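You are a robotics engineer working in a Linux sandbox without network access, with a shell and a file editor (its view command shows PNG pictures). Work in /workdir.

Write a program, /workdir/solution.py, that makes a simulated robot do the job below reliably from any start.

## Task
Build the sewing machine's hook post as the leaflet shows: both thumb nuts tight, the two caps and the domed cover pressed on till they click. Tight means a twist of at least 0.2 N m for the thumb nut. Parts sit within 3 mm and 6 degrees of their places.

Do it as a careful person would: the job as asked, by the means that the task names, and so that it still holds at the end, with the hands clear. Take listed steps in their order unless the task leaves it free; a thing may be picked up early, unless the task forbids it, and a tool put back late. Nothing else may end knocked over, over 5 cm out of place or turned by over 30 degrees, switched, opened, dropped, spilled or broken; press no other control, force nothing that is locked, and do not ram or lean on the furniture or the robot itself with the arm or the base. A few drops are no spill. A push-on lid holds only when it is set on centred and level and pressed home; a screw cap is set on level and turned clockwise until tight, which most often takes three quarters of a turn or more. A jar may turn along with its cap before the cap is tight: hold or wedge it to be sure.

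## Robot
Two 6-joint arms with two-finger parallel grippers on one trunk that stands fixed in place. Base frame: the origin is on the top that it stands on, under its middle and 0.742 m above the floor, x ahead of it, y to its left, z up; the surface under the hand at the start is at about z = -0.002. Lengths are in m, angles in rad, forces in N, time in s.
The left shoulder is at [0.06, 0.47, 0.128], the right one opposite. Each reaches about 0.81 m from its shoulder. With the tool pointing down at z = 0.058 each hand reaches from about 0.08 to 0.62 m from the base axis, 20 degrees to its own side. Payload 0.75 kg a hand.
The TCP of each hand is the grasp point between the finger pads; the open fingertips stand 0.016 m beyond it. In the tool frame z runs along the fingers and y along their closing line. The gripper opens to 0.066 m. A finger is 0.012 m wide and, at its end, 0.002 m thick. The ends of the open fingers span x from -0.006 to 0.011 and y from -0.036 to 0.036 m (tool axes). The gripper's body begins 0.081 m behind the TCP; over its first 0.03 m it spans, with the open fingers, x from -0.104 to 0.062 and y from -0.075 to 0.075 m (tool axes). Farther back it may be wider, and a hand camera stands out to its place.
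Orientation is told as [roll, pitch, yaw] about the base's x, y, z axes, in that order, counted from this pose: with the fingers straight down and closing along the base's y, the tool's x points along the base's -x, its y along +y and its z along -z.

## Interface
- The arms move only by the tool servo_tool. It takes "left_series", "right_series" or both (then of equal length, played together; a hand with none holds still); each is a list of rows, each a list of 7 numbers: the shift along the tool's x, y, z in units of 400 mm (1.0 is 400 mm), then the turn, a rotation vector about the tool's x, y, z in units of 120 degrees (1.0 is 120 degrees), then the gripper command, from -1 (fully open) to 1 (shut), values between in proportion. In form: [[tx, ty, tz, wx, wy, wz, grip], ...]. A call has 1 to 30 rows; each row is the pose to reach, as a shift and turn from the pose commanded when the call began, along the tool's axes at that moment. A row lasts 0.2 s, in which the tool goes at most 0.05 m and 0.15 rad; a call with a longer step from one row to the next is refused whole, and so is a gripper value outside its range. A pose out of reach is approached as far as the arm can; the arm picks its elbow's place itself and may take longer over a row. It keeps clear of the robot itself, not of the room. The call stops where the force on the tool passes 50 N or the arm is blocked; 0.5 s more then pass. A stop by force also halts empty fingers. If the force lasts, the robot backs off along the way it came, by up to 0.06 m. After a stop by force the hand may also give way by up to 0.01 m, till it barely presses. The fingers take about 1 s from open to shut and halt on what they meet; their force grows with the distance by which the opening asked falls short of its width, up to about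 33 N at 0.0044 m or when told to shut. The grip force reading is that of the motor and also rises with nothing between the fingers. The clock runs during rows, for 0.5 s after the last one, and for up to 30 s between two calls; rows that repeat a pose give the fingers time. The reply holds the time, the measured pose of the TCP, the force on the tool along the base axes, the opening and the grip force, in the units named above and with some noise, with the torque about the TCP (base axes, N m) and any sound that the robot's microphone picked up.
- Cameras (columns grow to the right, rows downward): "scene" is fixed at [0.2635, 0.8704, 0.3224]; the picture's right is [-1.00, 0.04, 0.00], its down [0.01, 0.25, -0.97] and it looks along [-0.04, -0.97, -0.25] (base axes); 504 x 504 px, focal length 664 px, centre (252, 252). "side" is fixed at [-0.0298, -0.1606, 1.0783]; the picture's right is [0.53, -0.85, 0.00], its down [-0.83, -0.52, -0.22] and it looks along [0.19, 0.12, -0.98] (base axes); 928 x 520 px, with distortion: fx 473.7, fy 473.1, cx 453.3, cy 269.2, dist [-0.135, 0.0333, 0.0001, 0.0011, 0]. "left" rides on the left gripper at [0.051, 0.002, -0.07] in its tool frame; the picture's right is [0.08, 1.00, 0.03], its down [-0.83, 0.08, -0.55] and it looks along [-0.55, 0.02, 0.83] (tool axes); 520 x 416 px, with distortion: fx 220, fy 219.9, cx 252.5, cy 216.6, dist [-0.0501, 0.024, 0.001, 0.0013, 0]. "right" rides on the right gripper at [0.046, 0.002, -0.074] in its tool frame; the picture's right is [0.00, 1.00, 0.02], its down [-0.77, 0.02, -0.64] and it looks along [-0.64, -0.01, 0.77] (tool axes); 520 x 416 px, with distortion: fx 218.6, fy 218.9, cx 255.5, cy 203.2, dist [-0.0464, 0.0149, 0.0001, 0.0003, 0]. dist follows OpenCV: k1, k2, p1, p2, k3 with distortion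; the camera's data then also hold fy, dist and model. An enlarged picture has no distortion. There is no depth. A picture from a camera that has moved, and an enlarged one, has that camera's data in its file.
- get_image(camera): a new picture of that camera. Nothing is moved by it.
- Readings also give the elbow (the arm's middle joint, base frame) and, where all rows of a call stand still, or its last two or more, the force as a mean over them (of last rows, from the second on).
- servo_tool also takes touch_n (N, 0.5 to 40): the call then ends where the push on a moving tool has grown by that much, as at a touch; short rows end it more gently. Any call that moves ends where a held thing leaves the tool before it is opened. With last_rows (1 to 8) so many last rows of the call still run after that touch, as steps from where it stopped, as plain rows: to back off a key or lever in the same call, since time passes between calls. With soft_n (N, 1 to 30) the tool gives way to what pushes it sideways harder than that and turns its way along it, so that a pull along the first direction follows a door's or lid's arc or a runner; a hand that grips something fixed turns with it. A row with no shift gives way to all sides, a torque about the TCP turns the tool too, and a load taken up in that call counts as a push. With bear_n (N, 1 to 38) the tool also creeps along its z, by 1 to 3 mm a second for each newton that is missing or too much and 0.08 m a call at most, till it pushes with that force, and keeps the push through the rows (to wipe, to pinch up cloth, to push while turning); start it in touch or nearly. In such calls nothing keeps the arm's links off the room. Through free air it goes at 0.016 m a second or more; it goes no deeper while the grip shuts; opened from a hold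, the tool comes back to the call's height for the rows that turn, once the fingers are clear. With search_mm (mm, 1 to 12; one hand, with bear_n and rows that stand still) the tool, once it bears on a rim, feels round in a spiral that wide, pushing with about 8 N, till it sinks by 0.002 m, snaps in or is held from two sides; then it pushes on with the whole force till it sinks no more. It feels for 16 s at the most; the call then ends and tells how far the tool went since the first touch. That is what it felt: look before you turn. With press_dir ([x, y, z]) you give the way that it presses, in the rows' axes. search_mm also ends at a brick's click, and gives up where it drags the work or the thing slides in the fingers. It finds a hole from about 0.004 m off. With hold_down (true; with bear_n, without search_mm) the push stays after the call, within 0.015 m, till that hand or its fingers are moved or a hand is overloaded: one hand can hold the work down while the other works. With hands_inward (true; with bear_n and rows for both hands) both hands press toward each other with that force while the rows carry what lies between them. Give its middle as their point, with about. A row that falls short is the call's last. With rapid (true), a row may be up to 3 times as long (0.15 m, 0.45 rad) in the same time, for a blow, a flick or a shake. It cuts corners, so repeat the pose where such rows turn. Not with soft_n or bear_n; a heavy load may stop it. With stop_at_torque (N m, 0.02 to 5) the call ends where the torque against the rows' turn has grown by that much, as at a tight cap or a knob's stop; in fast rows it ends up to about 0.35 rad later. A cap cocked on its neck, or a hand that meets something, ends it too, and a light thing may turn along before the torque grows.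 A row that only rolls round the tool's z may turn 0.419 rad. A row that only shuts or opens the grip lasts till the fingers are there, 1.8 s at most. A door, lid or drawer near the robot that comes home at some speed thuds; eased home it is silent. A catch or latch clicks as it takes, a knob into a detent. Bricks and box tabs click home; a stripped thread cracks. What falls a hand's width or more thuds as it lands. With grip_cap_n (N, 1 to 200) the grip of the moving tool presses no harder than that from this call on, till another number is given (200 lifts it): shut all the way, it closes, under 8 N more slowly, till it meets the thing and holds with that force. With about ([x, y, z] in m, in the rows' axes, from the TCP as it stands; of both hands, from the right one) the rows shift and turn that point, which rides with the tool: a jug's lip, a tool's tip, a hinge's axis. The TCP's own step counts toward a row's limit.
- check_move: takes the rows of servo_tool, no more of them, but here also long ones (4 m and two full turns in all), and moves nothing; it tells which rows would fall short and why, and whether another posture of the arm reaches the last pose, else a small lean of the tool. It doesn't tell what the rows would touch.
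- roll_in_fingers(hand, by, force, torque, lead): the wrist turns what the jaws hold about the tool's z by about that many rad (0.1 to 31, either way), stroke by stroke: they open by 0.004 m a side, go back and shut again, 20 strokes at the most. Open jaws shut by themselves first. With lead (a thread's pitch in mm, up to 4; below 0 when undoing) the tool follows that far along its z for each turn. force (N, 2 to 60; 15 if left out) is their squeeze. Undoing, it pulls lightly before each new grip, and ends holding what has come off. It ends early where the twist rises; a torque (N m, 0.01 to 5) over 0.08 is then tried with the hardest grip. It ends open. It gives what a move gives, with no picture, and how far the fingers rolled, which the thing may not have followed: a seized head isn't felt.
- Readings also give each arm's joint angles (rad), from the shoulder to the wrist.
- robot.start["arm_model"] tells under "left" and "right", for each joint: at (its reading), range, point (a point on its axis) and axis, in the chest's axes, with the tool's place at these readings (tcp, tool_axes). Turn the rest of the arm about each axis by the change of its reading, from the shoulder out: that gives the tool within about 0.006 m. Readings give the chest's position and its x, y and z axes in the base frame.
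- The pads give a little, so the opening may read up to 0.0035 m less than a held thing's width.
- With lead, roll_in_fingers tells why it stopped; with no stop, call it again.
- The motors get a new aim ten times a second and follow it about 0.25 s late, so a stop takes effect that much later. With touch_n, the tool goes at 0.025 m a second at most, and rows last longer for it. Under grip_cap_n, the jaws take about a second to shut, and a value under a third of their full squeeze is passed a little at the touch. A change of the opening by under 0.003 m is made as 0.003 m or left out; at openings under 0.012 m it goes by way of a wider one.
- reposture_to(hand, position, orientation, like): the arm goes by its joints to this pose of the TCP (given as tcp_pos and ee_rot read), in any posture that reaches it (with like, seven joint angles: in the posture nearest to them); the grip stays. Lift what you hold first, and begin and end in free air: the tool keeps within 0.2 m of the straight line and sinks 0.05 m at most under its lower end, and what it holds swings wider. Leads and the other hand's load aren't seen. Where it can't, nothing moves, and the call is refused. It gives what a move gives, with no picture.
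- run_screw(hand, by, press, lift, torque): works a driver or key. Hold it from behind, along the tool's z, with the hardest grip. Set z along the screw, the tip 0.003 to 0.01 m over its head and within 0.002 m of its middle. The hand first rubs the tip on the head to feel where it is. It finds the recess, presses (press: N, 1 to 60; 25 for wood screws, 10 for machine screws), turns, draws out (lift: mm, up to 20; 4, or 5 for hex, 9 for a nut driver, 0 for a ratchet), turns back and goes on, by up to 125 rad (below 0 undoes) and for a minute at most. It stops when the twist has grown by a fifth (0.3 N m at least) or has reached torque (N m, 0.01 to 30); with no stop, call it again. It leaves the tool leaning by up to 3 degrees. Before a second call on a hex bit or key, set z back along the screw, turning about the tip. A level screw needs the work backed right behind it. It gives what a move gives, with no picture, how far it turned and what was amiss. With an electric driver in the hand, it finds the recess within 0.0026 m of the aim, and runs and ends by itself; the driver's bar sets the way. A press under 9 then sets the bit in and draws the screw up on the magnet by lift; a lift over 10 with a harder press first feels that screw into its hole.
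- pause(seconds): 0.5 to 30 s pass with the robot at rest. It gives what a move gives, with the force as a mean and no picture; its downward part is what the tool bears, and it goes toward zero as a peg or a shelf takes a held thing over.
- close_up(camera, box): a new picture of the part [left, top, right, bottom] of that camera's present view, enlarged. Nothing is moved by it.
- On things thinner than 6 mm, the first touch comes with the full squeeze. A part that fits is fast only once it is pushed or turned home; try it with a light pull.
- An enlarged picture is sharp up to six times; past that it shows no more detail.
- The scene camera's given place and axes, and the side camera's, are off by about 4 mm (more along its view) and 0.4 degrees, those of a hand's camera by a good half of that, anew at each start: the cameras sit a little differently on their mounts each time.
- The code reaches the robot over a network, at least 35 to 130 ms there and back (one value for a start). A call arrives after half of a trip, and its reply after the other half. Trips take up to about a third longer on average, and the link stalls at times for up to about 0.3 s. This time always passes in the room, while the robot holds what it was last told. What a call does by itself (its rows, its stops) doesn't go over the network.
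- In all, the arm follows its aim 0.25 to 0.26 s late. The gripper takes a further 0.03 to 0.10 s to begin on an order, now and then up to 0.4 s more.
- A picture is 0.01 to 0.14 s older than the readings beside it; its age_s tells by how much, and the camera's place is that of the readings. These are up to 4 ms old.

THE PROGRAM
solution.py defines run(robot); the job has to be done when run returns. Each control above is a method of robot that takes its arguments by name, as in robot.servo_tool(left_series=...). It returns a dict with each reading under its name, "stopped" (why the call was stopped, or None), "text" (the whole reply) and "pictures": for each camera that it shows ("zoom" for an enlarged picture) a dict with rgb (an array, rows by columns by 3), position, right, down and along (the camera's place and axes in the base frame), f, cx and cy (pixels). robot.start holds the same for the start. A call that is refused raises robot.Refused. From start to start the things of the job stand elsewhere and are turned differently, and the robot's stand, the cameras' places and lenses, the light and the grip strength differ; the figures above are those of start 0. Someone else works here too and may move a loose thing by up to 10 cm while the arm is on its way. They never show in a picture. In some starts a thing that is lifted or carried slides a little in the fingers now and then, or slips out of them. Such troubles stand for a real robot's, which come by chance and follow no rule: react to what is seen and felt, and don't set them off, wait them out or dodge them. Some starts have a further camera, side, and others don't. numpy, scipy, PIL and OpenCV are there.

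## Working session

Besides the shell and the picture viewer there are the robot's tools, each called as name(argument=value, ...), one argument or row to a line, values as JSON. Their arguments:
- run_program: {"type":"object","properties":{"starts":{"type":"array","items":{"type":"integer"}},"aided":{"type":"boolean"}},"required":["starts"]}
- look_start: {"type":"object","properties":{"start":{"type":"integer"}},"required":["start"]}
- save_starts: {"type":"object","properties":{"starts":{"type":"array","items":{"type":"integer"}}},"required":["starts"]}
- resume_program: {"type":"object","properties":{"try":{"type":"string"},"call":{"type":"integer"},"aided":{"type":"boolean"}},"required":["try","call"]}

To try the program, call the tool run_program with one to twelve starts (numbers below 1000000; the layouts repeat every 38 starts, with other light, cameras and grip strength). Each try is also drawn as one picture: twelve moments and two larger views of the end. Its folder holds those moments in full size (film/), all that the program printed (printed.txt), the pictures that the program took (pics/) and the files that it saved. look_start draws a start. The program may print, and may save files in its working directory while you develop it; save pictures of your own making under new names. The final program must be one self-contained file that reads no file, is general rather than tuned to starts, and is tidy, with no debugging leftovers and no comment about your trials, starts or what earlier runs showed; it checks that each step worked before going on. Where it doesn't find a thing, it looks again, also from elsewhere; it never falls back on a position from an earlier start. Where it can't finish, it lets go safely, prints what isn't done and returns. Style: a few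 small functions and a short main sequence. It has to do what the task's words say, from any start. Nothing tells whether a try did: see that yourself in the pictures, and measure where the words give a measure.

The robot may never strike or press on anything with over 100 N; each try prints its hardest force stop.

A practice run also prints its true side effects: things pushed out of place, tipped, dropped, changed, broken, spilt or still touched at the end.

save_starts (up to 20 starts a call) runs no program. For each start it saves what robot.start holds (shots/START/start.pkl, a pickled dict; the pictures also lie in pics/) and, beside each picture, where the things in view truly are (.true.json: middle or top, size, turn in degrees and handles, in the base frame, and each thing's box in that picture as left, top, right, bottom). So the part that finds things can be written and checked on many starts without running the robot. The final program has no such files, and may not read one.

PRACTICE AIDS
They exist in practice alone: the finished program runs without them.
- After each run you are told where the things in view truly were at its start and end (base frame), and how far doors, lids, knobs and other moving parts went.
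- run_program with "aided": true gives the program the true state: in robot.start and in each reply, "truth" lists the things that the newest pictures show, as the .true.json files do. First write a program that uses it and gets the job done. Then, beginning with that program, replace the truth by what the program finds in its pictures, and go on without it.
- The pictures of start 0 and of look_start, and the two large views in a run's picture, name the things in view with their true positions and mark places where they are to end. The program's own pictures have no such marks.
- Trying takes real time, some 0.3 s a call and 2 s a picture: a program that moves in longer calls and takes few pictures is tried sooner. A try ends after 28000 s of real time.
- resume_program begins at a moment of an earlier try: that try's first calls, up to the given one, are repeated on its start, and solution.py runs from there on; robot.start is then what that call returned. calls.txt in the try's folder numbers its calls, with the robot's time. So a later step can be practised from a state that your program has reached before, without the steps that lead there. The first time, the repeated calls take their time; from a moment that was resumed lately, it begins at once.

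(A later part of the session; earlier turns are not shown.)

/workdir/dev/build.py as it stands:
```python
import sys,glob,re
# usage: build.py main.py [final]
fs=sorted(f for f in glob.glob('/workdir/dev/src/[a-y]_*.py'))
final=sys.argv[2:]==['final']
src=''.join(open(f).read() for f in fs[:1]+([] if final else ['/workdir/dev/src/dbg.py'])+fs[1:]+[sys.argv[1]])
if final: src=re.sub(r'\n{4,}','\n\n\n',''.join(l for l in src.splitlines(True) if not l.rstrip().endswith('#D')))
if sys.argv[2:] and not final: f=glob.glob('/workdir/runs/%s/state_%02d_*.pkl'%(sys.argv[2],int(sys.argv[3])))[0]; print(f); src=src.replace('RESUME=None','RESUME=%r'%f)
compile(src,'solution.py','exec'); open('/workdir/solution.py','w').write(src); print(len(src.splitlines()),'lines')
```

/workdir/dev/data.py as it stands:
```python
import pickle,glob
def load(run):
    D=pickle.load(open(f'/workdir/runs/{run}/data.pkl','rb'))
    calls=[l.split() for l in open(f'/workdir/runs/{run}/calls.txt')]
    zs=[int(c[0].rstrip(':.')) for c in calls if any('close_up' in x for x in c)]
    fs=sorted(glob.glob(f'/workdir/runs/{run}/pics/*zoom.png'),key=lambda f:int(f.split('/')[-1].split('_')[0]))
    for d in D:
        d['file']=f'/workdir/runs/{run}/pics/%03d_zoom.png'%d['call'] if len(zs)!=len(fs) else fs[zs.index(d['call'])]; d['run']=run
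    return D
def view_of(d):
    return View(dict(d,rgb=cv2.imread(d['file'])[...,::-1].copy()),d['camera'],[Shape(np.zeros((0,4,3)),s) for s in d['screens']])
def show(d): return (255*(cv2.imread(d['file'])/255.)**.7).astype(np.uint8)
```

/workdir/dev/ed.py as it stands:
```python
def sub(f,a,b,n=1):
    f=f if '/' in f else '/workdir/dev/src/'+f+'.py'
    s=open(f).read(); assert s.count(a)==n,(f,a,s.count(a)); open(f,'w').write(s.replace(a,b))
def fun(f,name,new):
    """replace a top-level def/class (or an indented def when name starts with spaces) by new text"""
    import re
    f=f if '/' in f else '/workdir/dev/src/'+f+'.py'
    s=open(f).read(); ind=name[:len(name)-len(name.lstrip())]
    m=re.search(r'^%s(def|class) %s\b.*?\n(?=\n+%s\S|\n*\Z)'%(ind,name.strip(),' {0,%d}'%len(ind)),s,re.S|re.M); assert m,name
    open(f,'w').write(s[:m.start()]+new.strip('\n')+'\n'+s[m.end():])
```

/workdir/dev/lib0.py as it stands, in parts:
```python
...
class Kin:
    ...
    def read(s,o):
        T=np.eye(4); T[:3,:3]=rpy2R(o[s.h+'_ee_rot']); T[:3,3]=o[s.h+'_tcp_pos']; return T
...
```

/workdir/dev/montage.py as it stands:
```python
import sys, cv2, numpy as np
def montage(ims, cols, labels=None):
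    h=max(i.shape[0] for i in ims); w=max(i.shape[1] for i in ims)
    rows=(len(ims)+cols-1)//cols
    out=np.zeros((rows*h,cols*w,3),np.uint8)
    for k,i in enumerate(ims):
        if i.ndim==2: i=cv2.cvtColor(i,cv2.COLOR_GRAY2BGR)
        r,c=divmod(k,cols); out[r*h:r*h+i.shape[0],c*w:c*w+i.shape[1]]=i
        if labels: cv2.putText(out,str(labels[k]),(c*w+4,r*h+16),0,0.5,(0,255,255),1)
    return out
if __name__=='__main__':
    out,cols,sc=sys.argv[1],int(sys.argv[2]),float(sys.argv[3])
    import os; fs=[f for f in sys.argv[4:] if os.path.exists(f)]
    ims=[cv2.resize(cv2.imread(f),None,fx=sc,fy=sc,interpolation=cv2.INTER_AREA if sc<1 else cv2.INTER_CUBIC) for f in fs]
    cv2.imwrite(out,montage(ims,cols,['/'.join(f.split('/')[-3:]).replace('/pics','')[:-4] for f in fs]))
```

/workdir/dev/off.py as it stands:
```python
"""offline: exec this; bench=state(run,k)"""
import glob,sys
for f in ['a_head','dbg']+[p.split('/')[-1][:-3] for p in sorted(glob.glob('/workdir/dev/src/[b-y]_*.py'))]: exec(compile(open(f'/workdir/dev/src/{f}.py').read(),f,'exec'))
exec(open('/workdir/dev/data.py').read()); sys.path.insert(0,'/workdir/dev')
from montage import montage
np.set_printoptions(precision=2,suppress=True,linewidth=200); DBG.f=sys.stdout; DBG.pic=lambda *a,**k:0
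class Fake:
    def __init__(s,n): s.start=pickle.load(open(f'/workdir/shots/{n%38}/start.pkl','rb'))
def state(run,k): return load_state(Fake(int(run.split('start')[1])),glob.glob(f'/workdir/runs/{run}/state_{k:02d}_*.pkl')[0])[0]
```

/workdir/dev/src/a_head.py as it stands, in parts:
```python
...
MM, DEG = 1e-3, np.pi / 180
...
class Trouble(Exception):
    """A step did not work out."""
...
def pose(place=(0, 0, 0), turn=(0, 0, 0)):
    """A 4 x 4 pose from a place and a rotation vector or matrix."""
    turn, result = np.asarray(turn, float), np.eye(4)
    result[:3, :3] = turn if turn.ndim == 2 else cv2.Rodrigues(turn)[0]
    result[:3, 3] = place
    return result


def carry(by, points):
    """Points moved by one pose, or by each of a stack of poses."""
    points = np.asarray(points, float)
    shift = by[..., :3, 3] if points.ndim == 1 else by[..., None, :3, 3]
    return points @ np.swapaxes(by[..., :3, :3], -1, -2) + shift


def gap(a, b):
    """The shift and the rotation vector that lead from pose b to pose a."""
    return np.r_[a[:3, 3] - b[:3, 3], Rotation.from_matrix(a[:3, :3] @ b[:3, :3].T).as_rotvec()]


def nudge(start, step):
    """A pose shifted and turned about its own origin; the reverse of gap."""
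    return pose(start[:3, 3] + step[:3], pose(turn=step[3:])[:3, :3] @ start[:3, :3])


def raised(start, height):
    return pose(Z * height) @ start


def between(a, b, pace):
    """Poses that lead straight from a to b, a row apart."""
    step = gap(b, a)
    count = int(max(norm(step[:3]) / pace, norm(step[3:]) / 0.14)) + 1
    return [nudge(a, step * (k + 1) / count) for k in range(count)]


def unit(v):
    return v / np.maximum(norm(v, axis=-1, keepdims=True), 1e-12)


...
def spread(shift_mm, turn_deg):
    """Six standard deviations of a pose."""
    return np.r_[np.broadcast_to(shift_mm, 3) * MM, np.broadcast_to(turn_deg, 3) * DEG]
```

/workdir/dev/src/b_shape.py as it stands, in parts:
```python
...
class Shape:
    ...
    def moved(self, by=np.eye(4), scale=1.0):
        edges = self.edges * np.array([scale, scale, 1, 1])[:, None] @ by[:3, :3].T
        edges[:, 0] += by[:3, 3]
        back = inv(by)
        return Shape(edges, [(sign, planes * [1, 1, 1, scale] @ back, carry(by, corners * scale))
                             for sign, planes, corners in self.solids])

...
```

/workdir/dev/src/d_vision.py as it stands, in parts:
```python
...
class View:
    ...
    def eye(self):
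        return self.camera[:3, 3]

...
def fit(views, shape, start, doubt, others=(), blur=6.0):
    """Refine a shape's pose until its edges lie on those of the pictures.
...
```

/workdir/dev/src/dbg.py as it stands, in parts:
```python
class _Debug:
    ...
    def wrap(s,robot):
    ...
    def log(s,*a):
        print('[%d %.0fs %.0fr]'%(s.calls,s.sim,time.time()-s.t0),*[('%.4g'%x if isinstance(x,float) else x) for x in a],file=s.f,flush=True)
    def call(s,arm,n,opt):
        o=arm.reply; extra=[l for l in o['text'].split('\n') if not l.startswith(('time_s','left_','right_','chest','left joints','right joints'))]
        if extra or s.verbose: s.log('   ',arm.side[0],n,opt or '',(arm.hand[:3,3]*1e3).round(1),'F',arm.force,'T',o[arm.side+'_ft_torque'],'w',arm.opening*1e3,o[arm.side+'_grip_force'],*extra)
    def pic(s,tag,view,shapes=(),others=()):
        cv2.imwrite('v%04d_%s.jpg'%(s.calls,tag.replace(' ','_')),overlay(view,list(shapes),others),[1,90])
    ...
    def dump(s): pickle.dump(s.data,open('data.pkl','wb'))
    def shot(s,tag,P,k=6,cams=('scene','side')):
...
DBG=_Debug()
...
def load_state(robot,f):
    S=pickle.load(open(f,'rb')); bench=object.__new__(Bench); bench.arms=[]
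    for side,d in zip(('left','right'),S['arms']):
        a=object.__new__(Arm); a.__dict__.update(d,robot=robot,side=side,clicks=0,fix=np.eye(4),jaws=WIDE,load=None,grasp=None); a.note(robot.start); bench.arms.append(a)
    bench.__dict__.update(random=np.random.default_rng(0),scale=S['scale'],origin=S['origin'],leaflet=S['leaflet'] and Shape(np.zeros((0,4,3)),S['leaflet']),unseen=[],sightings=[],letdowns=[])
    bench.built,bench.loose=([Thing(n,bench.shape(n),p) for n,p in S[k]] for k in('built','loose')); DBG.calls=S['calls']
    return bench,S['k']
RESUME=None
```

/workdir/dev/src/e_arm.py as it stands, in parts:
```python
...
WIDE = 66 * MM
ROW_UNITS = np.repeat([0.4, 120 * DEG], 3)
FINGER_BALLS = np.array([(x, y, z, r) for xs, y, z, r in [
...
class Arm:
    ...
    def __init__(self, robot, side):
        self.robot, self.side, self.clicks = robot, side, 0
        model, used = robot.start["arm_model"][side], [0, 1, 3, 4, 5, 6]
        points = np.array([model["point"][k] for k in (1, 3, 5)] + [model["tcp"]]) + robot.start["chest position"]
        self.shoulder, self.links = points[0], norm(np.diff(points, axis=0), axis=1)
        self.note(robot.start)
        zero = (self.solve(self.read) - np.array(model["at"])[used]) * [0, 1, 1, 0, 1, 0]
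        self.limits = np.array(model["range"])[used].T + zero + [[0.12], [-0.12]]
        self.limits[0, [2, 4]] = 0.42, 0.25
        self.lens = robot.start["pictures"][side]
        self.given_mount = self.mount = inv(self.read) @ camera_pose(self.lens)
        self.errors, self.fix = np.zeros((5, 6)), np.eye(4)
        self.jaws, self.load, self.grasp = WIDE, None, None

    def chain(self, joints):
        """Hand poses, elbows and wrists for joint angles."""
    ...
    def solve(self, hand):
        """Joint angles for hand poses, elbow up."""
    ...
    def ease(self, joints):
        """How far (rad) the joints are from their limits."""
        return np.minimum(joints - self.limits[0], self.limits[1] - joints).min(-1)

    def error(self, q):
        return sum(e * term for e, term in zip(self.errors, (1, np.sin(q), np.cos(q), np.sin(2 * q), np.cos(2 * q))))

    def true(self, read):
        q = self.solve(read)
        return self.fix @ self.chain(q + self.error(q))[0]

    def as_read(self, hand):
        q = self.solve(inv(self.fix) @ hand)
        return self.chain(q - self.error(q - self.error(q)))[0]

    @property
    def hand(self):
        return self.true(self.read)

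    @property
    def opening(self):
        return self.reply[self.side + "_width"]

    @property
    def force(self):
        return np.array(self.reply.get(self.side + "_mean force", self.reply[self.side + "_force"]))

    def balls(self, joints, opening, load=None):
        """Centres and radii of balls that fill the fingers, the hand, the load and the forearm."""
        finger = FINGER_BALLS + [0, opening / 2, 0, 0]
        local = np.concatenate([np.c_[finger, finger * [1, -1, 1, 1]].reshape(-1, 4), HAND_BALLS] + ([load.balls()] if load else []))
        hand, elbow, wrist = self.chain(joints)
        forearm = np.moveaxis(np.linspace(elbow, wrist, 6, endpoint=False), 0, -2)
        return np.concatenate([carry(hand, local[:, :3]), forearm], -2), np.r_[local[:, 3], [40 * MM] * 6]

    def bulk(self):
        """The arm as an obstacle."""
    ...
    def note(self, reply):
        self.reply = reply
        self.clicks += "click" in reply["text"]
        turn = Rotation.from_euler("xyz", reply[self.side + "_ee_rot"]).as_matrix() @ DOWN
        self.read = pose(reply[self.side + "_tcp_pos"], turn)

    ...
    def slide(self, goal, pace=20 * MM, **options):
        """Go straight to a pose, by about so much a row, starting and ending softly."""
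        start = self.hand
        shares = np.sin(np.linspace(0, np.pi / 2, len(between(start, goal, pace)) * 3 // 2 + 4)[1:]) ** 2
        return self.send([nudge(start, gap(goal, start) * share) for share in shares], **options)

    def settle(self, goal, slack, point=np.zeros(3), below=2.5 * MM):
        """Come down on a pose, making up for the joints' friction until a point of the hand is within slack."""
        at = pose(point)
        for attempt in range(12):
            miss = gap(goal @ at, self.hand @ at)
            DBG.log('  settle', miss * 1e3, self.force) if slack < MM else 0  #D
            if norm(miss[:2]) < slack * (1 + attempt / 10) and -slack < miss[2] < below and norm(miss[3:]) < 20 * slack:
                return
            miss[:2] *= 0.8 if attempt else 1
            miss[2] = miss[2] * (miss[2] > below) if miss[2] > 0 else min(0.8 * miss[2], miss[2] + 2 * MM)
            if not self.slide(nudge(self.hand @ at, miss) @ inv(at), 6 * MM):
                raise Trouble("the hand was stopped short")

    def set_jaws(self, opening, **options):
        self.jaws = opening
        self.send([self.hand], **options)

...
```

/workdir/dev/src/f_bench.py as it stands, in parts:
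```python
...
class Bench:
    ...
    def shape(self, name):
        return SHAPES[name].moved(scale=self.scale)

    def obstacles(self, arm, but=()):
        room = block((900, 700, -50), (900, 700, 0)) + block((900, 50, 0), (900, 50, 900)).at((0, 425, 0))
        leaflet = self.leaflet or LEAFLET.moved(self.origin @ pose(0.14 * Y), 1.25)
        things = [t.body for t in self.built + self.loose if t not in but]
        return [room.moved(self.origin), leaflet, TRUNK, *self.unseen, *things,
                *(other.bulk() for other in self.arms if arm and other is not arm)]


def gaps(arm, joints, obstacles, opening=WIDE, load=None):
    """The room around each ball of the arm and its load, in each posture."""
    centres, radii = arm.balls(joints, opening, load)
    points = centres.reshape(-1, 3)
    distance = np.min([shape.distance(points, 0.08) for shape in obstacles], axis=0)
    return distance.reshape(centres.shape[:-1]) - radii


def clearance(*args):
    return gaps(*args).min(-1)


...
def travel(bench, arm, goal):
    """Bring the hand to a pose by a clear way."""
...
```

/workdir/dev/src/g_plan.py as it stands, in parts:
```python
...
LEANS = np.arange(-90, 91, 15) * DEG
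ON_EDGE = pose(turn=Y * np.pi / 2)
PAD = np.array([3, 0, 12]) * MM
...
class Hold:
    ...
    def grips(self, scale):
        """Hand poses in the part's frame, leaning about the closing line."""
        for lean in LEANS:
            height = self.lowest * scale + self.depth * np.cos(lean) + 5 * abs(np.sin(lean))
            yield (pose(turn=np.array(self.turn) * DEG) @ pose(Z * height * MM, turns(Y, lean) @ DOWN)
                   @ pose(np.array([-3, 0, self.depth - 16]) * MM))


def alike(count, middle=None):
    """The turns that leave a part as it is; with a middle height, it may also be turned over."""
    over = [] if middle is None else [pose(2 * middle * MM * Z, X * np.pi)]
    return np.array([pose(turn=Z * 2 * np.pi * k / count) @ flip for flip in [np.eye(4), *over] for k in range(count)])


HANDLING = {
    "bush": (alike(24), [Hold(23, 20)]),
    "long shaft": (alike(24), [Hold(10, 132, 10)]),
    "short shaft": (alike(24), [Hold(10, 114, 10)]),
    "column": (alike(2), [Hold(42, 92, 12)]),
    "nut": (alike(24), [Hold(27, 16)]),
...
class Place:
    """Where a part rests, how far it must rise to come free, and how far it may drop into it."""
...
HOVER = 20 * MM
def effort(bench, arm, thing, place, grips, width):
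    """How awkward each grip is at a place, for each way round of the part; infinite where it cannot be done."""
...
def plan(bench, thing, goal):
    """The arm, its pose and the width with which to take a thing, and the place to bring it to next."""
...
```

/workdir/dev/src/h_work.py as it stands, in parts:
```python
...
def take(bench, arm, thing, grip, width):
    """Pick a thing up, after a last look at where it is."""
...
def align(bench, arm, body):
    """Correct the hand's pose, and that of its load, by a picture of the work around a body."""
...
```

View /tmp/m.jpg

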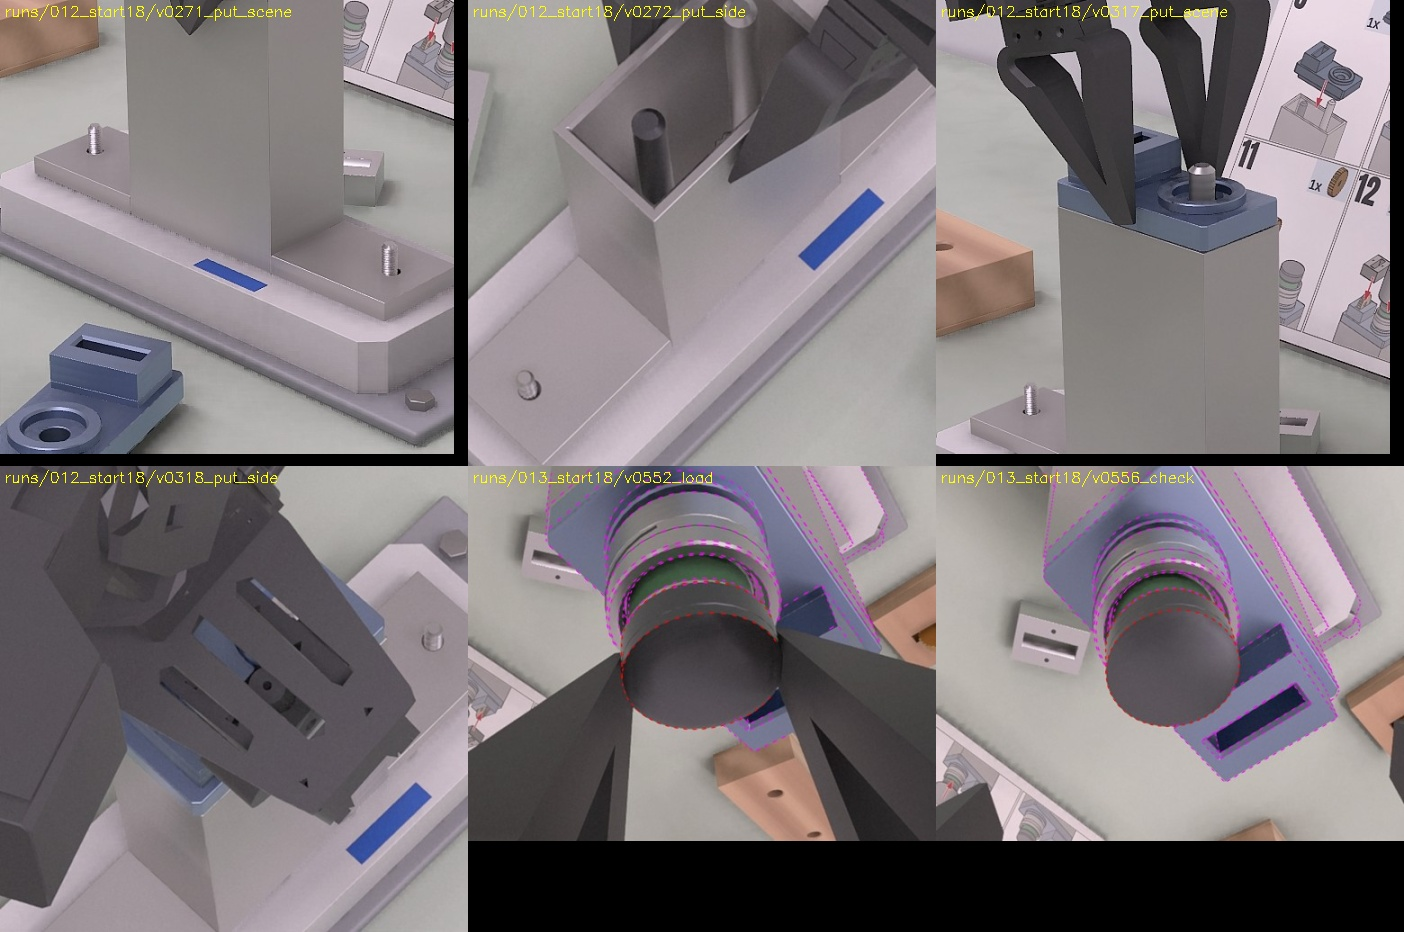

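```bash
cd /workdir; cat > /tmp/t1.py <<'E'
exec(open('/workdir/dev/off.py').read())
b=state('012_start18',5); k=MM*b.scale
nut=[t for t in b.loose if t.name=='nut'][0]
print([ (t.name,t.pose[:3,3].round(3)) for t in b.loose]); print(gap(b.origin,np.eye(4)))
for x in (82,-82):
  for arm in b.arms:
    g=np.array(list(HANDLING['nut'][1][0].grips(b.scale)))
    hands=b.origin@pose([x*k,0,36.4*k])@alike(24)[:,None]@g
    j=arm.solve(hands); ez=arm.ease(j); c=clearance(arm,j,b.obstacles(None,[nut]),35*MM)
    print(x,arm.side)
    for i in range(3,10): print('%4d'%round(LEANS[i]/DEG),' '.join('%3d'%(c[a,i]*1e3) if ez[a,i]>0 else '  .' for a in range(24)))
print(b.arms[0].limits, b.arms[0].links)
E
python3 /tmp/t1.py
```

```text
[('head plate', array([ 0.13, -0.02, -0.01])), ('bearing', array([ 0.13, -0.12, -0.01])), ('hook', array([ 0.13,  0.09, -0.01])), ('bobbin', array([ 0.36,  0.16, -0.01])), ('wheel', array([0.21, 0.23, 0.01])), ('nut', array([ 0.05,  0.18, -0.01])), ('nut', array([ 0.02,  0.34, -0.01])), ('bobbin cap', array([ 0.16, -0.29, -0.01])), ('needle cap', array([ 0.35,  0.08, -0.01])), ('dome', array([ 0.14, -0.16,  0.01])), ('shaft block', array([ 0.36,  0.35, -0.01])), ('wheel block', array([ 0.21,  0.23, -0.01]))]
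[ 0.25  0.04 -0.    0.    0.   -1.49]
82 left
 -45 -33   . -31 -27 -14  -7  -1   4   .   .   .   .   .   .   .   .   .   .   .  -7 -14 -27 -31 -29
 -30 -34 -16 -23 -23 -16  -8  -2   0   .   .   .   .   .   .   .   .   .   .   .  -8 -16 -23 -23 -16
 -15 -21 -16  -9 -12 -11  -9  -2  -1  -1   4   .   .   .   .   .   .   .   .  -2  -9 -11 -12  -9 -16
   0  -6  -6  -6  -2  -4  -4  -8  -8  -7  -6  -2   0  -1   .  -2  -6  -7  -8  -8  -4  -4  -2  -6  -6
  15   .   .   .   .   .   .  -3  -9 -14 -16 -14 -13 -14   . -14 -16 -14  -9  -3  -2  -3   .   .   .
  30   .   .   .   .   .   .   .  -8 -14 -22 -26 -19 -20   . -26 -22 -14  -8  -1   0   .   .   .   .
  45   .   .   .   .   .   .   .  -8 -12 -24 -31 -30 -31   . -31 -24 -12  -8   0   5   .   .   .   .
82 right
 -45   .   . -31 -27 -14  -7  -1   4  -1   3   .   4   0  -3   0   1   3   3  -1   .   .   .   .   .
 -30 -34 -16 -23 -23 -16  -8  -2   0  -1   5  -1   8  13   2   3   0   0   0  -2  -8 -16 -23   . -16
 -15 -21 -16  -9 -12 -11  -9  -2  -1  -1   4  11  10  10  10   1   2   0  -1  -2  -9 -11 -12   . -16
   0  -6  -6  -6  -2  -4  -4  -8  -8  -7  -6  -2   0  -1   0  -2  -6  -7  -8  -8  -4  -4  -2   .  -6
  15   6   7  -2   0   1  -2  -3  -9 -14 -16 -14 -13 -14 -13 -14 -16 -14  -9  -3  -2  -3   6   .   7
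  30  11  -3  -1   2   0   2  -1  -8 -14 -22 -26 -19 -20 -19 -26 -22 -14  -8  -1   0  -2   4   .  14
  45   1  -2  -1   0   2   3   0   .   .   .   .   .   .   . -31 -24 -12  -8   0   5  -2   1   .   3
-82 left
 -45  14   .   .  14  14   6  -1  -7 -14 -27 -31 -29 -33   .   . -27 -14  -7  -1   6  14  14  14  14
 -30  14  14  14  14   8   2  -2  -8 -16 -23 -23 -16 -34   .   . -23 -16  -8  -2   2   8  14  14  14
 -15  12  14  11   4   0  -1  -2  -8 -11 -12  -9 -16 -21   .   . -12 -11  -8  -2  -1   0   4  11  14
   0 -11  -3  -2  -6  -7  -6  -6  -4  -4  -2  -6  -6  -6   .   .  -2  -4  -4  -6  -6  -7  -6  -2  -3
  15 -22 -13 -14 -16 -14  -9  -3  -2   3   8   9   7   6   7   .   8   3  -2  -3  -9 -14 -16 -14 -13
  30 -19 -19 -26 -22 -14  -8  -1   3  11  14  14  14  14  14  14  14  11   3  -1  -8 -14 -22 -26 -19
  45 -31 -30 -31 -24 -12  -8   0   7  14  14  14  14  14   .   .  14  14   7   0  -8 -12 -24 -31 -30
-82 right
 -45   .   .   .   .   .   .  -1  -7 -14 -27 -31 -29 -33 -29 -31 -27   .   .   .   .   .   .   .   .
 -30   .   .   .   .   .   .   .  -8 -16 -23 -23 -16 -34 -16 -23   .   .   .   .   .   .   .   .   .
 -15   .   .   .   .   .   .   .   . -11 -12  -9 -16 -21 -16   .   .   .   .   .   .   .   .   .   .
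   0   .   .   .   .   .   .   .   .   .   .   .   .   .   .   .   .   .   .   .   .   .   .   .   .
  15 -22 -13   .   .   .   .   .   .   .   .   .   .   .   .   .   .   .   .   .   . -14 -16   .   .
  30 -19 -19 -26   .   .   .   .   .   .   .   .   .   .   .   .   .   .   .   .  -8 -14 -22 -26 -19
  45 -31 -30 -31 -24   .   .   .   .   .   .   .   .   .   .   .   .   .   .   0  -8 -12 -24 -31 -30
[[-2.93 -3.07  0.42 -2.93  0.25 -2.93]
 [ 2.93 -0.27  2.79  2.93  2.08  2.93]] [0.31 0.3  0.2 ]
```

```bash
cd /workdir; cat > /tmp/t1.py <<'E'
exec(open('/workdir/dev/off.py').read())
b=state('012_start18',5); k=MM*b.scale
nut=[t for t in b.loose if t.name=='nut'][0]
arm=b.arms[1]; g=np.array(list(HANDLING['nut'][1][0].grips(b.scale)))
hands=b.origin@pose([82*k,0,36.4*k])@alike(24)[:,None]@g
j=arm.solve(hands)[:,8]
names=['room','leaflet','trunk']+[t.name for t in b.built+b.loose if t is not nut]
for n,o in zip(names,b.obstacles(None,[nut])):
    c=gaps(arm,j,[o],35*MM)
    if c.min()<.01: print(n,(c.min(1)*1e3).round().astype(int),c.argmin(1))
E
python3 /tmp/t1.py
```

```text
long shaft [ 31  29  26  26  24  13  11   4  -6 -14 -10 -14 -20 -14 -10 -14  -6   4  11  13  24  26  26  29] [56 30 30 30 44 45 44 55 55 44 28 59 59 59 29 40 51 51 39 39 40 31 31 31]
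short shaft [ 40  40  38  33  26  21  21   8  -1  -2  -3  -3 -13  -3  -3  -2  -1   8  21  21  26  33  38  40] [62 62  2 26 26 26 26 45 45 38 50 58 58 58 46 32 39 39 27 27 27 27  3 62]
column [ 15  15  15  15  11   4  -2  -9 -15 -23 -26 -20 -20 -20 -26 -23 -15  -9  -2   4  11  15  15  15] [ 1  1  0  0 26 26 26 24 30 22 28 36 35 34 29 23 31 25 27 27 27  1  0  1]
dome [ 12  -3  -2   3  -1   2   5   4  40  40  40  40  40  40  40  40  19  14   8  -1  -3   5 -17  20] [29 29 25 27 21 17 17 13 62 62 62 62 62 62 62 62  8  4 26 26 24 22 57 57]
```

```bash
cd /workdir; cat > /tmp/e.py <<'E'
exec(open('/workdir/dev/ed.py').read())
fun('b_shape','    distance','''
    def distance(self, points, far):
        """At least how far each point is from the shape, up to far."""
        result, corners = np.full(len(points), far), self.corners
        near = np.flatnonzero(((points > corners.min(0) - far) & (points < corners.max(0) + far)).all(1))
        for sign, planes, corners in self.solids:
            if sign > 0 and len(near):
                middle = corners.mean(0)
                to_ball = norm(points[near] - middle, axis=1) - norm(corners - middle, axis=1).max()
                to_faces = (planes[:, :3] @ points[near].T + planes[:, 3:]).max(0)
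                result[near] = np.minimum(result[near], np.maximum(to_ball, to_faces))
        return result
''')
E
python3 /tmp/e.py; cat > /tmp/t1.py <<'E'
exec(open('/workdir/dev/off.py').read())
b=state('012_start18',5); k=MM*b.scale
nut=[t for t in b.loose if t.name=='nut'][0]
for x in (82,):
  for arm in b.arms[1:]:
    g=np.array(list(HANDLING['nut'][1][0].grips(b.scale)))
    hands=b.origin@pose([x*k,0,36.4*k])@alike(24)[:,None]@g
    j=arm.solve(hands); ez=arm.ease(j); c=clearance(arm,j,b.obstacles(None,[nut]),35*MM)
    print(x,arm.side)
    for i in range(3,10): print('%4d'%round(LEANS[i]/DEG),' '.join('%3d'%(c[a,i]*1e3) if ez[a,i]>0 else '  .' for a in range(24)))
b=state('013_start18',12)
for name,x,z,rise,gate,drop in [("wheel", -22, 170, 11, 11, 1), ("needle cap", -22, 168, 15, 15, 2), ("dome", 19, 154, 38.5, 38.5, 3)]:
    goal=Place(b.origin@pose([x*k,0,z*k])@(ON_EDGE if name=='wheel' else np.eye(4)),rise*k,drop*k)
    t=[t for t in b.loose if t.name==name][0]
    try: plan(b,t,goal)
    except Trouble as e: print(e)
    t.pose=goal.pose; b.loose.remove(t); b.built.append(t)
E
python3 /tmp/t1.py; python3 - <<'E'
import json
for n in (18,0,4):
  for t in json.load(open(f'/workdir/shots/{n}/pics/000_scene.true.json')):
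    if 'dome' in t['name']: print(t)
E
```

```text
82 right
 -45   .   . -31 -27 -14  -7  -1   6  14  14   .  14  14  14  14  14  14   6  -1   .   .   .   .   .
 -30 -34 -16 -23 -23 -16  -8  -2   2   8  14  14  14  14  14  14  14   8   2  -2  -8 -16 -23   . -16
 -15 -21 -16  -9 -12 -11  -9  -2  -1   0   4  11  10  10  10  11   4   0  -1  -2  -9 -11 -12   . -16
   0  -6  -6  -6  -1  -4  -4  -8  -8  -7  -6  -2   2  -1   2  -2  -6  -7  -8  -8  -4  -4  -1   .  -6
  15   9   9  11   8   3   0  -3  -9 -14 -16 -14 -12 -14 -12 -14 -16 -14  -9  -3   0   3   8   .   9
  30  14  14  14  14  11   3  -1  -8 -14 -22 -26 -19 -19 -19 -26 -22 -14  -8  -1   3  11  14   .  14
  45  14  14  14  14  14   7   0   .   .   .   .   .   .   . -31 -24 -12  -8   0   7  14  14   .  14
[556 0s 1r] plan wheel 0.6824 via 0 left 0 lean 30
[556 0s 2r] plan needle cap 0.584 via 0 left 0 lean 0
[556 0s 2r] plan dome 1.426 via 0 right 1 lean 60Traceback (most recent call last):
  File "<stdin>", line 4, in <module>
TypeError: string indices must be integers, not 'str'
```

```bash
cd /workdir; cat > /tmp/e.py <<'E'
exec(open('/workdir/dev/ed.py').read())
fun('e_arm','    send','''
    def send(self, poses, hold=0, lag=None, **options):
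        """Lead the hand through the poses, the joints' aim keeping its lead or taking a new one; False if stopped short."""
        lags = np.linspace(self.lag, self.lag if lag is None else lag, len(poses) + 1)[1:]
        aims = [self.aim, *self.chain(self.as_read(np.array(poses)) + lags)[0]]
        aims = [p for a, b in zip(aims, aims[1:]) for p in between(a, b, 45 * MM)]
        while aims:
            steps = (gap(inv(self.aim) @ p, np.eye(4)) / ROW_UNITS for p in aims[:30 - hold])
            rows = [[*map(float, step), float(np.clip(1 - 2 * self.jaws / WIDE, -1, 1))]
                    for step in itertools.takewhile(lambda s: norm(s[:3]) < 1 and norm(s[3:]) < 1, steps)]
            self.aim, aims = aims[len(rows) - 1], aims[len(rows):]
            rows += rows[-1:] * (0 if aims else hold)
            self.note(self.robot.servo_tool(**{self.side + "_series": rows}, **options))
            DBG.call(self, len(rows), options)  #D
            if self.reply["stopped"] or "out of reach" in self.reply["text"]:
                self.aim = self.read
                return False
        return True
''')
fun('e_arm','    as_read','''
    def as_read(self, hand):
        """The joint readings that go with a hand pose."""
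        q = self.solve(inv(self.fix) @ hand)
        return q - self.error(q - self.error(q))

    @property
    def lag(self):
        """How far the joints trail their aim."""
        return self.solve(self.aim) - self.solve(self.read)

    def give(self, point):
        """How the aim for a point of the hand must shift and turn, per metre down, for it to press straight down."""
        q, at = self.solve(self.hand), pose(point)
        slopes = np.array([gap(hand @ at, self.hand @ at) for hand in self.chain(q + 1e-4 * np.eye(6))[0]])
        step = slopes[:, 2] / STIFFNESS @ slopes
        return -step / step[2]

    def trimmed(self, goal, point):
        """The goal, tipped a little about a point, so that the wrist rather than the sticky big joints makes small moves."""
        tip, wrist = carry(goal, point), -self.links[2] * Z
        lever, outward = carry(goal, wrist) - tip, unit((carry(goal, wrist) - self.shoulder) * [1, 1, 0])
        turn = np.cross(lever, outward) * (carry(self.hand, wrist) - tip - lever).dot(outward) / (lever @ lever)
        return pose(tip, unit(turn) * min(norm(turn), 0.7 * DEG)) @ pose(-tip) @ goal
''')
fun('e_arm','    settle','''
    def settle(self, goal, slack, point=np.zeros(3), below=2.5 * MM):
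        """Come down on a pose, making up for the joints' friction until a point of the hand is within slack."""
        at = pose(point)
        for attempt in range(12):
            miss = gap(self.trimmed(goal, point) @ at, self.hand @ at)
            DBG.log('  settle', miss * 1e3, self.force, self.lag * 1e3) if slack < MM else 0  #D
            if norm(miss[:2]) < slack * (1 + attempt / 10) and -slack < miss[2] < below and norm(miss[3:]) < 15 * slack:
                return
            if norm(miss[:3]) > 8 * MM:
                miss = gap(goal @ at, self.hand @ at)
            miss[:2] *= 0.8 if attempt else 1
            miss[2] = miss[2] * (miss[2] > below) if miss[2] > 0 else min(0.8 * miss[2], miss[2] + 2 * MM)
            if not self.slide(nudge(self.hand @ at, miss) @ inv(at), 6 * MM):
                raise Trouble("the hand was stopped short")
''')
sub('e_arm','''        self.jaws, self.load, self.grasp = WIDE, None, None
''','''        self.aim, self.jaws, self.load, self.grasp = self.read, WIDE, None, None
''')
sub('e_arm','''ROW_UNITS =''','''STIFFNESS = np.array([43, 265, 227, 78, 37, 10.4])
ROW_UNITS =''')
sub('dbg','a.note(robot.start);','a.note(robot.start); a.aim=a.read;')
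fun('h_work','sink','''
def sink(arm, tip, target, push, home=lambda left: False):
    """Lower a frame that rides with the hand, circling a little, until it is home or bears with the given force."""
    phases, wrist = np.arange(1, 9) / 8, pose(-arm.links[2] * Z)
    circle = np.c_[np.cos(8 * phases), np.sin(8 * phases), 0 * phases] * np.sin(np.pi * phases)[:, None]
    free, level, wound = arm.lag, (arm.hand @ tip)[2, 3], 0.0
    for _ in range(45):
        now = arm.hand @ tip
        left = now[2, 3] - target[2, 3]
        DBG.log('  sink', gap(target, now) * 1e3, arm.force, arm.reply[arm.side + '_ft_torque'], arm.lag * 1e3)  #D
        if arm.force[2] > push or left < -4 * MM or home(left):
            break
        more = max(now[2, 3] - level - 3 * MM, 0) - wound
        wound += more
        step = 0.6 * gap(arm.trimmed(raised(target, left) @ inv(tip), tip[:3, 3]) @ tip, now) + more * arm.give(tip[:3, 3])
        step[2] = -3 * MM - min(wound / 3, 4 * MM)
        level += step[2]
        if not arm.send([nudge(now, step * share) @ inv(tip) @ wrist @ pose(turn=0.008 * (wound > 0) * turn) @ inv(wrist)
                         for share, turn in zip(phases, circle)]):
            break
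    left = (arm.hand @ tip - target)[2, 3]
    if wound:
        arm.send([arm.hand] * 6, lag=free)
        DBG.log('  relaxed', gap(target, arm.hand @ tip) * 1e3, arm.force)  #D
    return left
''')
fun('h_work','put','''
def put(bench, arm, place, gate, push=12):
    """Bring the load over its place and let it down into it."""
    thing, clicks = arm.load, arm.clicks
    ways = effort(bench, arm, thing, Place(place.pose, place.rise, place.drop + 6 * MM), inv(arm.grasp)[None], arm.opening)
    if np.isinf(ways.min()):
        raise Trouble(f"the {thing.name} sits badly in the fingers")
    target = place.pose @ HANDLING[thing.name][0][ways.argmin()]
    body = thing.shape.moved(target)
    travel(bench, arm, raised(target @ inv(arm.grasp), place.rise + HOVER))
    align(bench, arm, body)
    arm.settle(raised(target @ inv(arm.grasp), place.rise + 10 * MM), 2 * MM, arm.grasp[:3, 3])
    for _ in range(3):
        arm.settle(raised(target @ inv(arm.grasp), gate + 8 * MM), 2 * MM, arm.grasp[:3, 3])
        align(bench, arm, body)
        arm.settle(raised(target @ inv(arm.grasp), gate + 3 * MM), 0.6 * MM, arm.grasp[:3, 3])
        left = sink(arm, arm.grasp, target, min(push + 10 * _, 38), lambda left: arm.clicks > clicks)
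        DBG.log('left', left * 1e3)  #D
        align(bench, arm, body)
        left = (arm.hand @ arm.grasp - target)[2, 3]
        DBG.log('left', left * 1e3); DBG.shot('put', target[:3, 3])  #D
        if left < place.drop + 1.5 * MM:
            return target
    raise Trouble(f"the {thing.name} does not go in")
''')
E
python3 /tmp/e.py
cat > dev/m_nut.py <<'E'
def run(robot):
    robot=DBG.wrap(robot); first=0
    try:
        bench,first=load_state(robot,RESUME)
        k=MM*bench.scale; goal=Place(bench.origin@pose([-82*k,0,36.4*k]),13*k,12*k)
        thing=[t for t in bench.loose if t.name=='nut'][0]
        globals()['LEANS']=np.array([-30,30])*DEG
        arm,grip,width,place=plan(bench,thing,goal)
        take(bench,arm,thing,grip,width)
        DBG.verbose=True
        target=put(bench,arm,place,13*k,8)
        hold=inv(arm.grasp); thing.pose=target
        def hand(a,h): return raised(target,h)@pose(turn=Z*a*DEG)@hold
        h=(arm.hand@arm.grasp-target)[2,3]; a=0; free=arm.lag
        for s in range(7):
            while a>-55:
                ok=arm.send([hand(a-d,h-(1.5*MM if a in(0,60) else 0)) for d in np.linspace(5,30,6)]); a-=30
                DBG.log('turn',a,gap(arm.hand@arm.grasp,target@pose(turn=Z*a*DEG))*1e3,arm.lag*1e3); h=(arm.hand@arm.grasp-target)[2,3]
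                if abs(arm.reply[arm.side+'_ft_torque'][2])>.6 or not ok: break
            arm.load=None; arm.set_jaws(width+10*MM)
            view,work=align(bench,arm,thing.body); m=fit([view],thing.shape,raised(target,h),spread([.5,.5,3],[1.5,1.5,.01]),[work],blur=10)
            DBG.log('CHECK',m.quality,gap(m.pose,thing.pose)*1e3); DBG.pic('check',view,[thing.shape.moved(m.pose),work]); DBG.shot('nut',target[:3,3],cams=['scene'])
            DBG.log('truth',[t for t in DBG.truth if 'nut' in t['name']])
            h=(m.pose-target)[2,3]
            arm.send([hand(d,h) for d in np.linspace(a,60,18)]); a=60
            arm.settle(hand(a,h),1.5*MM,PAD); arm.set_jaws(0)
    except Exception: DBG.log(traceback.format_exc())
    DBG.dump()
E
python3 dev/build.py dev/m_nut.py 012_start18 5
```

```text
/workdir/runs/012_start18/state_05_276.pkl
1164 lines
```

resume_program(
  try="012_start18",
  call=276,
  aided=true,
)

```text
start 18: the program ran to its end; ended at 465 s after 97 calls; force stops 0; side effects: post nut0 is still touched; picture: runs/014_start18/film.png
truly, at the start (base frame, m): flanged bush middle [0.273, 0.22, 0.007], turned 75.0 degrees; short feed shaft middle [0.358, 0.393, 0.067], turned -51.0 degrees; flanged bush middle [0.117, 0.285, 0.007], turned 34.0 degrees; long hook shaft middle [0.356, 0.313, 0.077], turned -101.0 degrees; post column middle [0.294, -0.285, 0.051], turned -64.0 degrees; head plate middle [0.134, -0.019, 0.008], turned -158.0 degrees; ball bearing middle [0.126, -0.115, -0.003], turned -93.0 degrees; rotary hook middle [0.127, 0.089, 0.007], turned 168.0 degrees; green bobbin middle [0.359, 0.16, -0.001], turned -38.0 degrees; feed wheel middle [0.206, 0.235, 0.012], turned 99.0 degrees; thumb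 nut middle [0.054, 0.178, 0.006], turned 31.0 degrees; thumb nut middle [0.024, 0.338, 0.006], turned 64.0 degrees; bobbin cap middle [0.161, -0.292, -0.002], turned -14.0 degrees; needle plate cap middle [0.35, 0.076, 0.0], turned -143.0 degrees; domed cover middle [0.166, -0.175, 0.014], turned -36.0 degrees; shaft block middle [0.357, 0.353, 0.008], turned -91.0 degrees
truly, at the end (base frame, m): flanged bush middle [0.258, 0.017, 0.017], turned -70.0 degrees; short feed shaft middle [0.255, 0.055, 0.074], turned -178.0 degrees; flanged bush middle [0.255, 0.055, 0.017], turned 5.0 degrees; long hook shaft middle [0.258, 0.017, 0.084], turned -101.0 degrees; post column middle [0.256, 0.036, 0.079], turned -86.0 degrees; head plate middle [0.134, -0.019, 0.008], turned -158.0 degrees; ball bearing middle [0.126, -0.115, -0.003], turned -93.0 degrees; rotary hook middle [0.127, 0.089, 0.007], turned 168.0 degrees; green bobbin middle [0.359, 0.16, -0.001], turned -38.0 degrees; feed wheel middle [0.206, 0.235, 0.012], turned 99.0 degrees; thumb nut middle [0.251, 0.119, 0.045], turned -51.0 degrees; thumb nut middle [0.024, 0.338, 0.006], turned 64.0 degrees; bobbin cap middle [0.161, -0.292, -0.002], turned -14.0 degrees; needle plate cap middle [0.35, 0.076, 0.0], turned -143.0 degrees; domed cover middle [0.166, -0.175, 0.014], turned -36.0 degrees; slotted block middle [0.208, 0.235, 0.0], turned -81.0 degrees
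```

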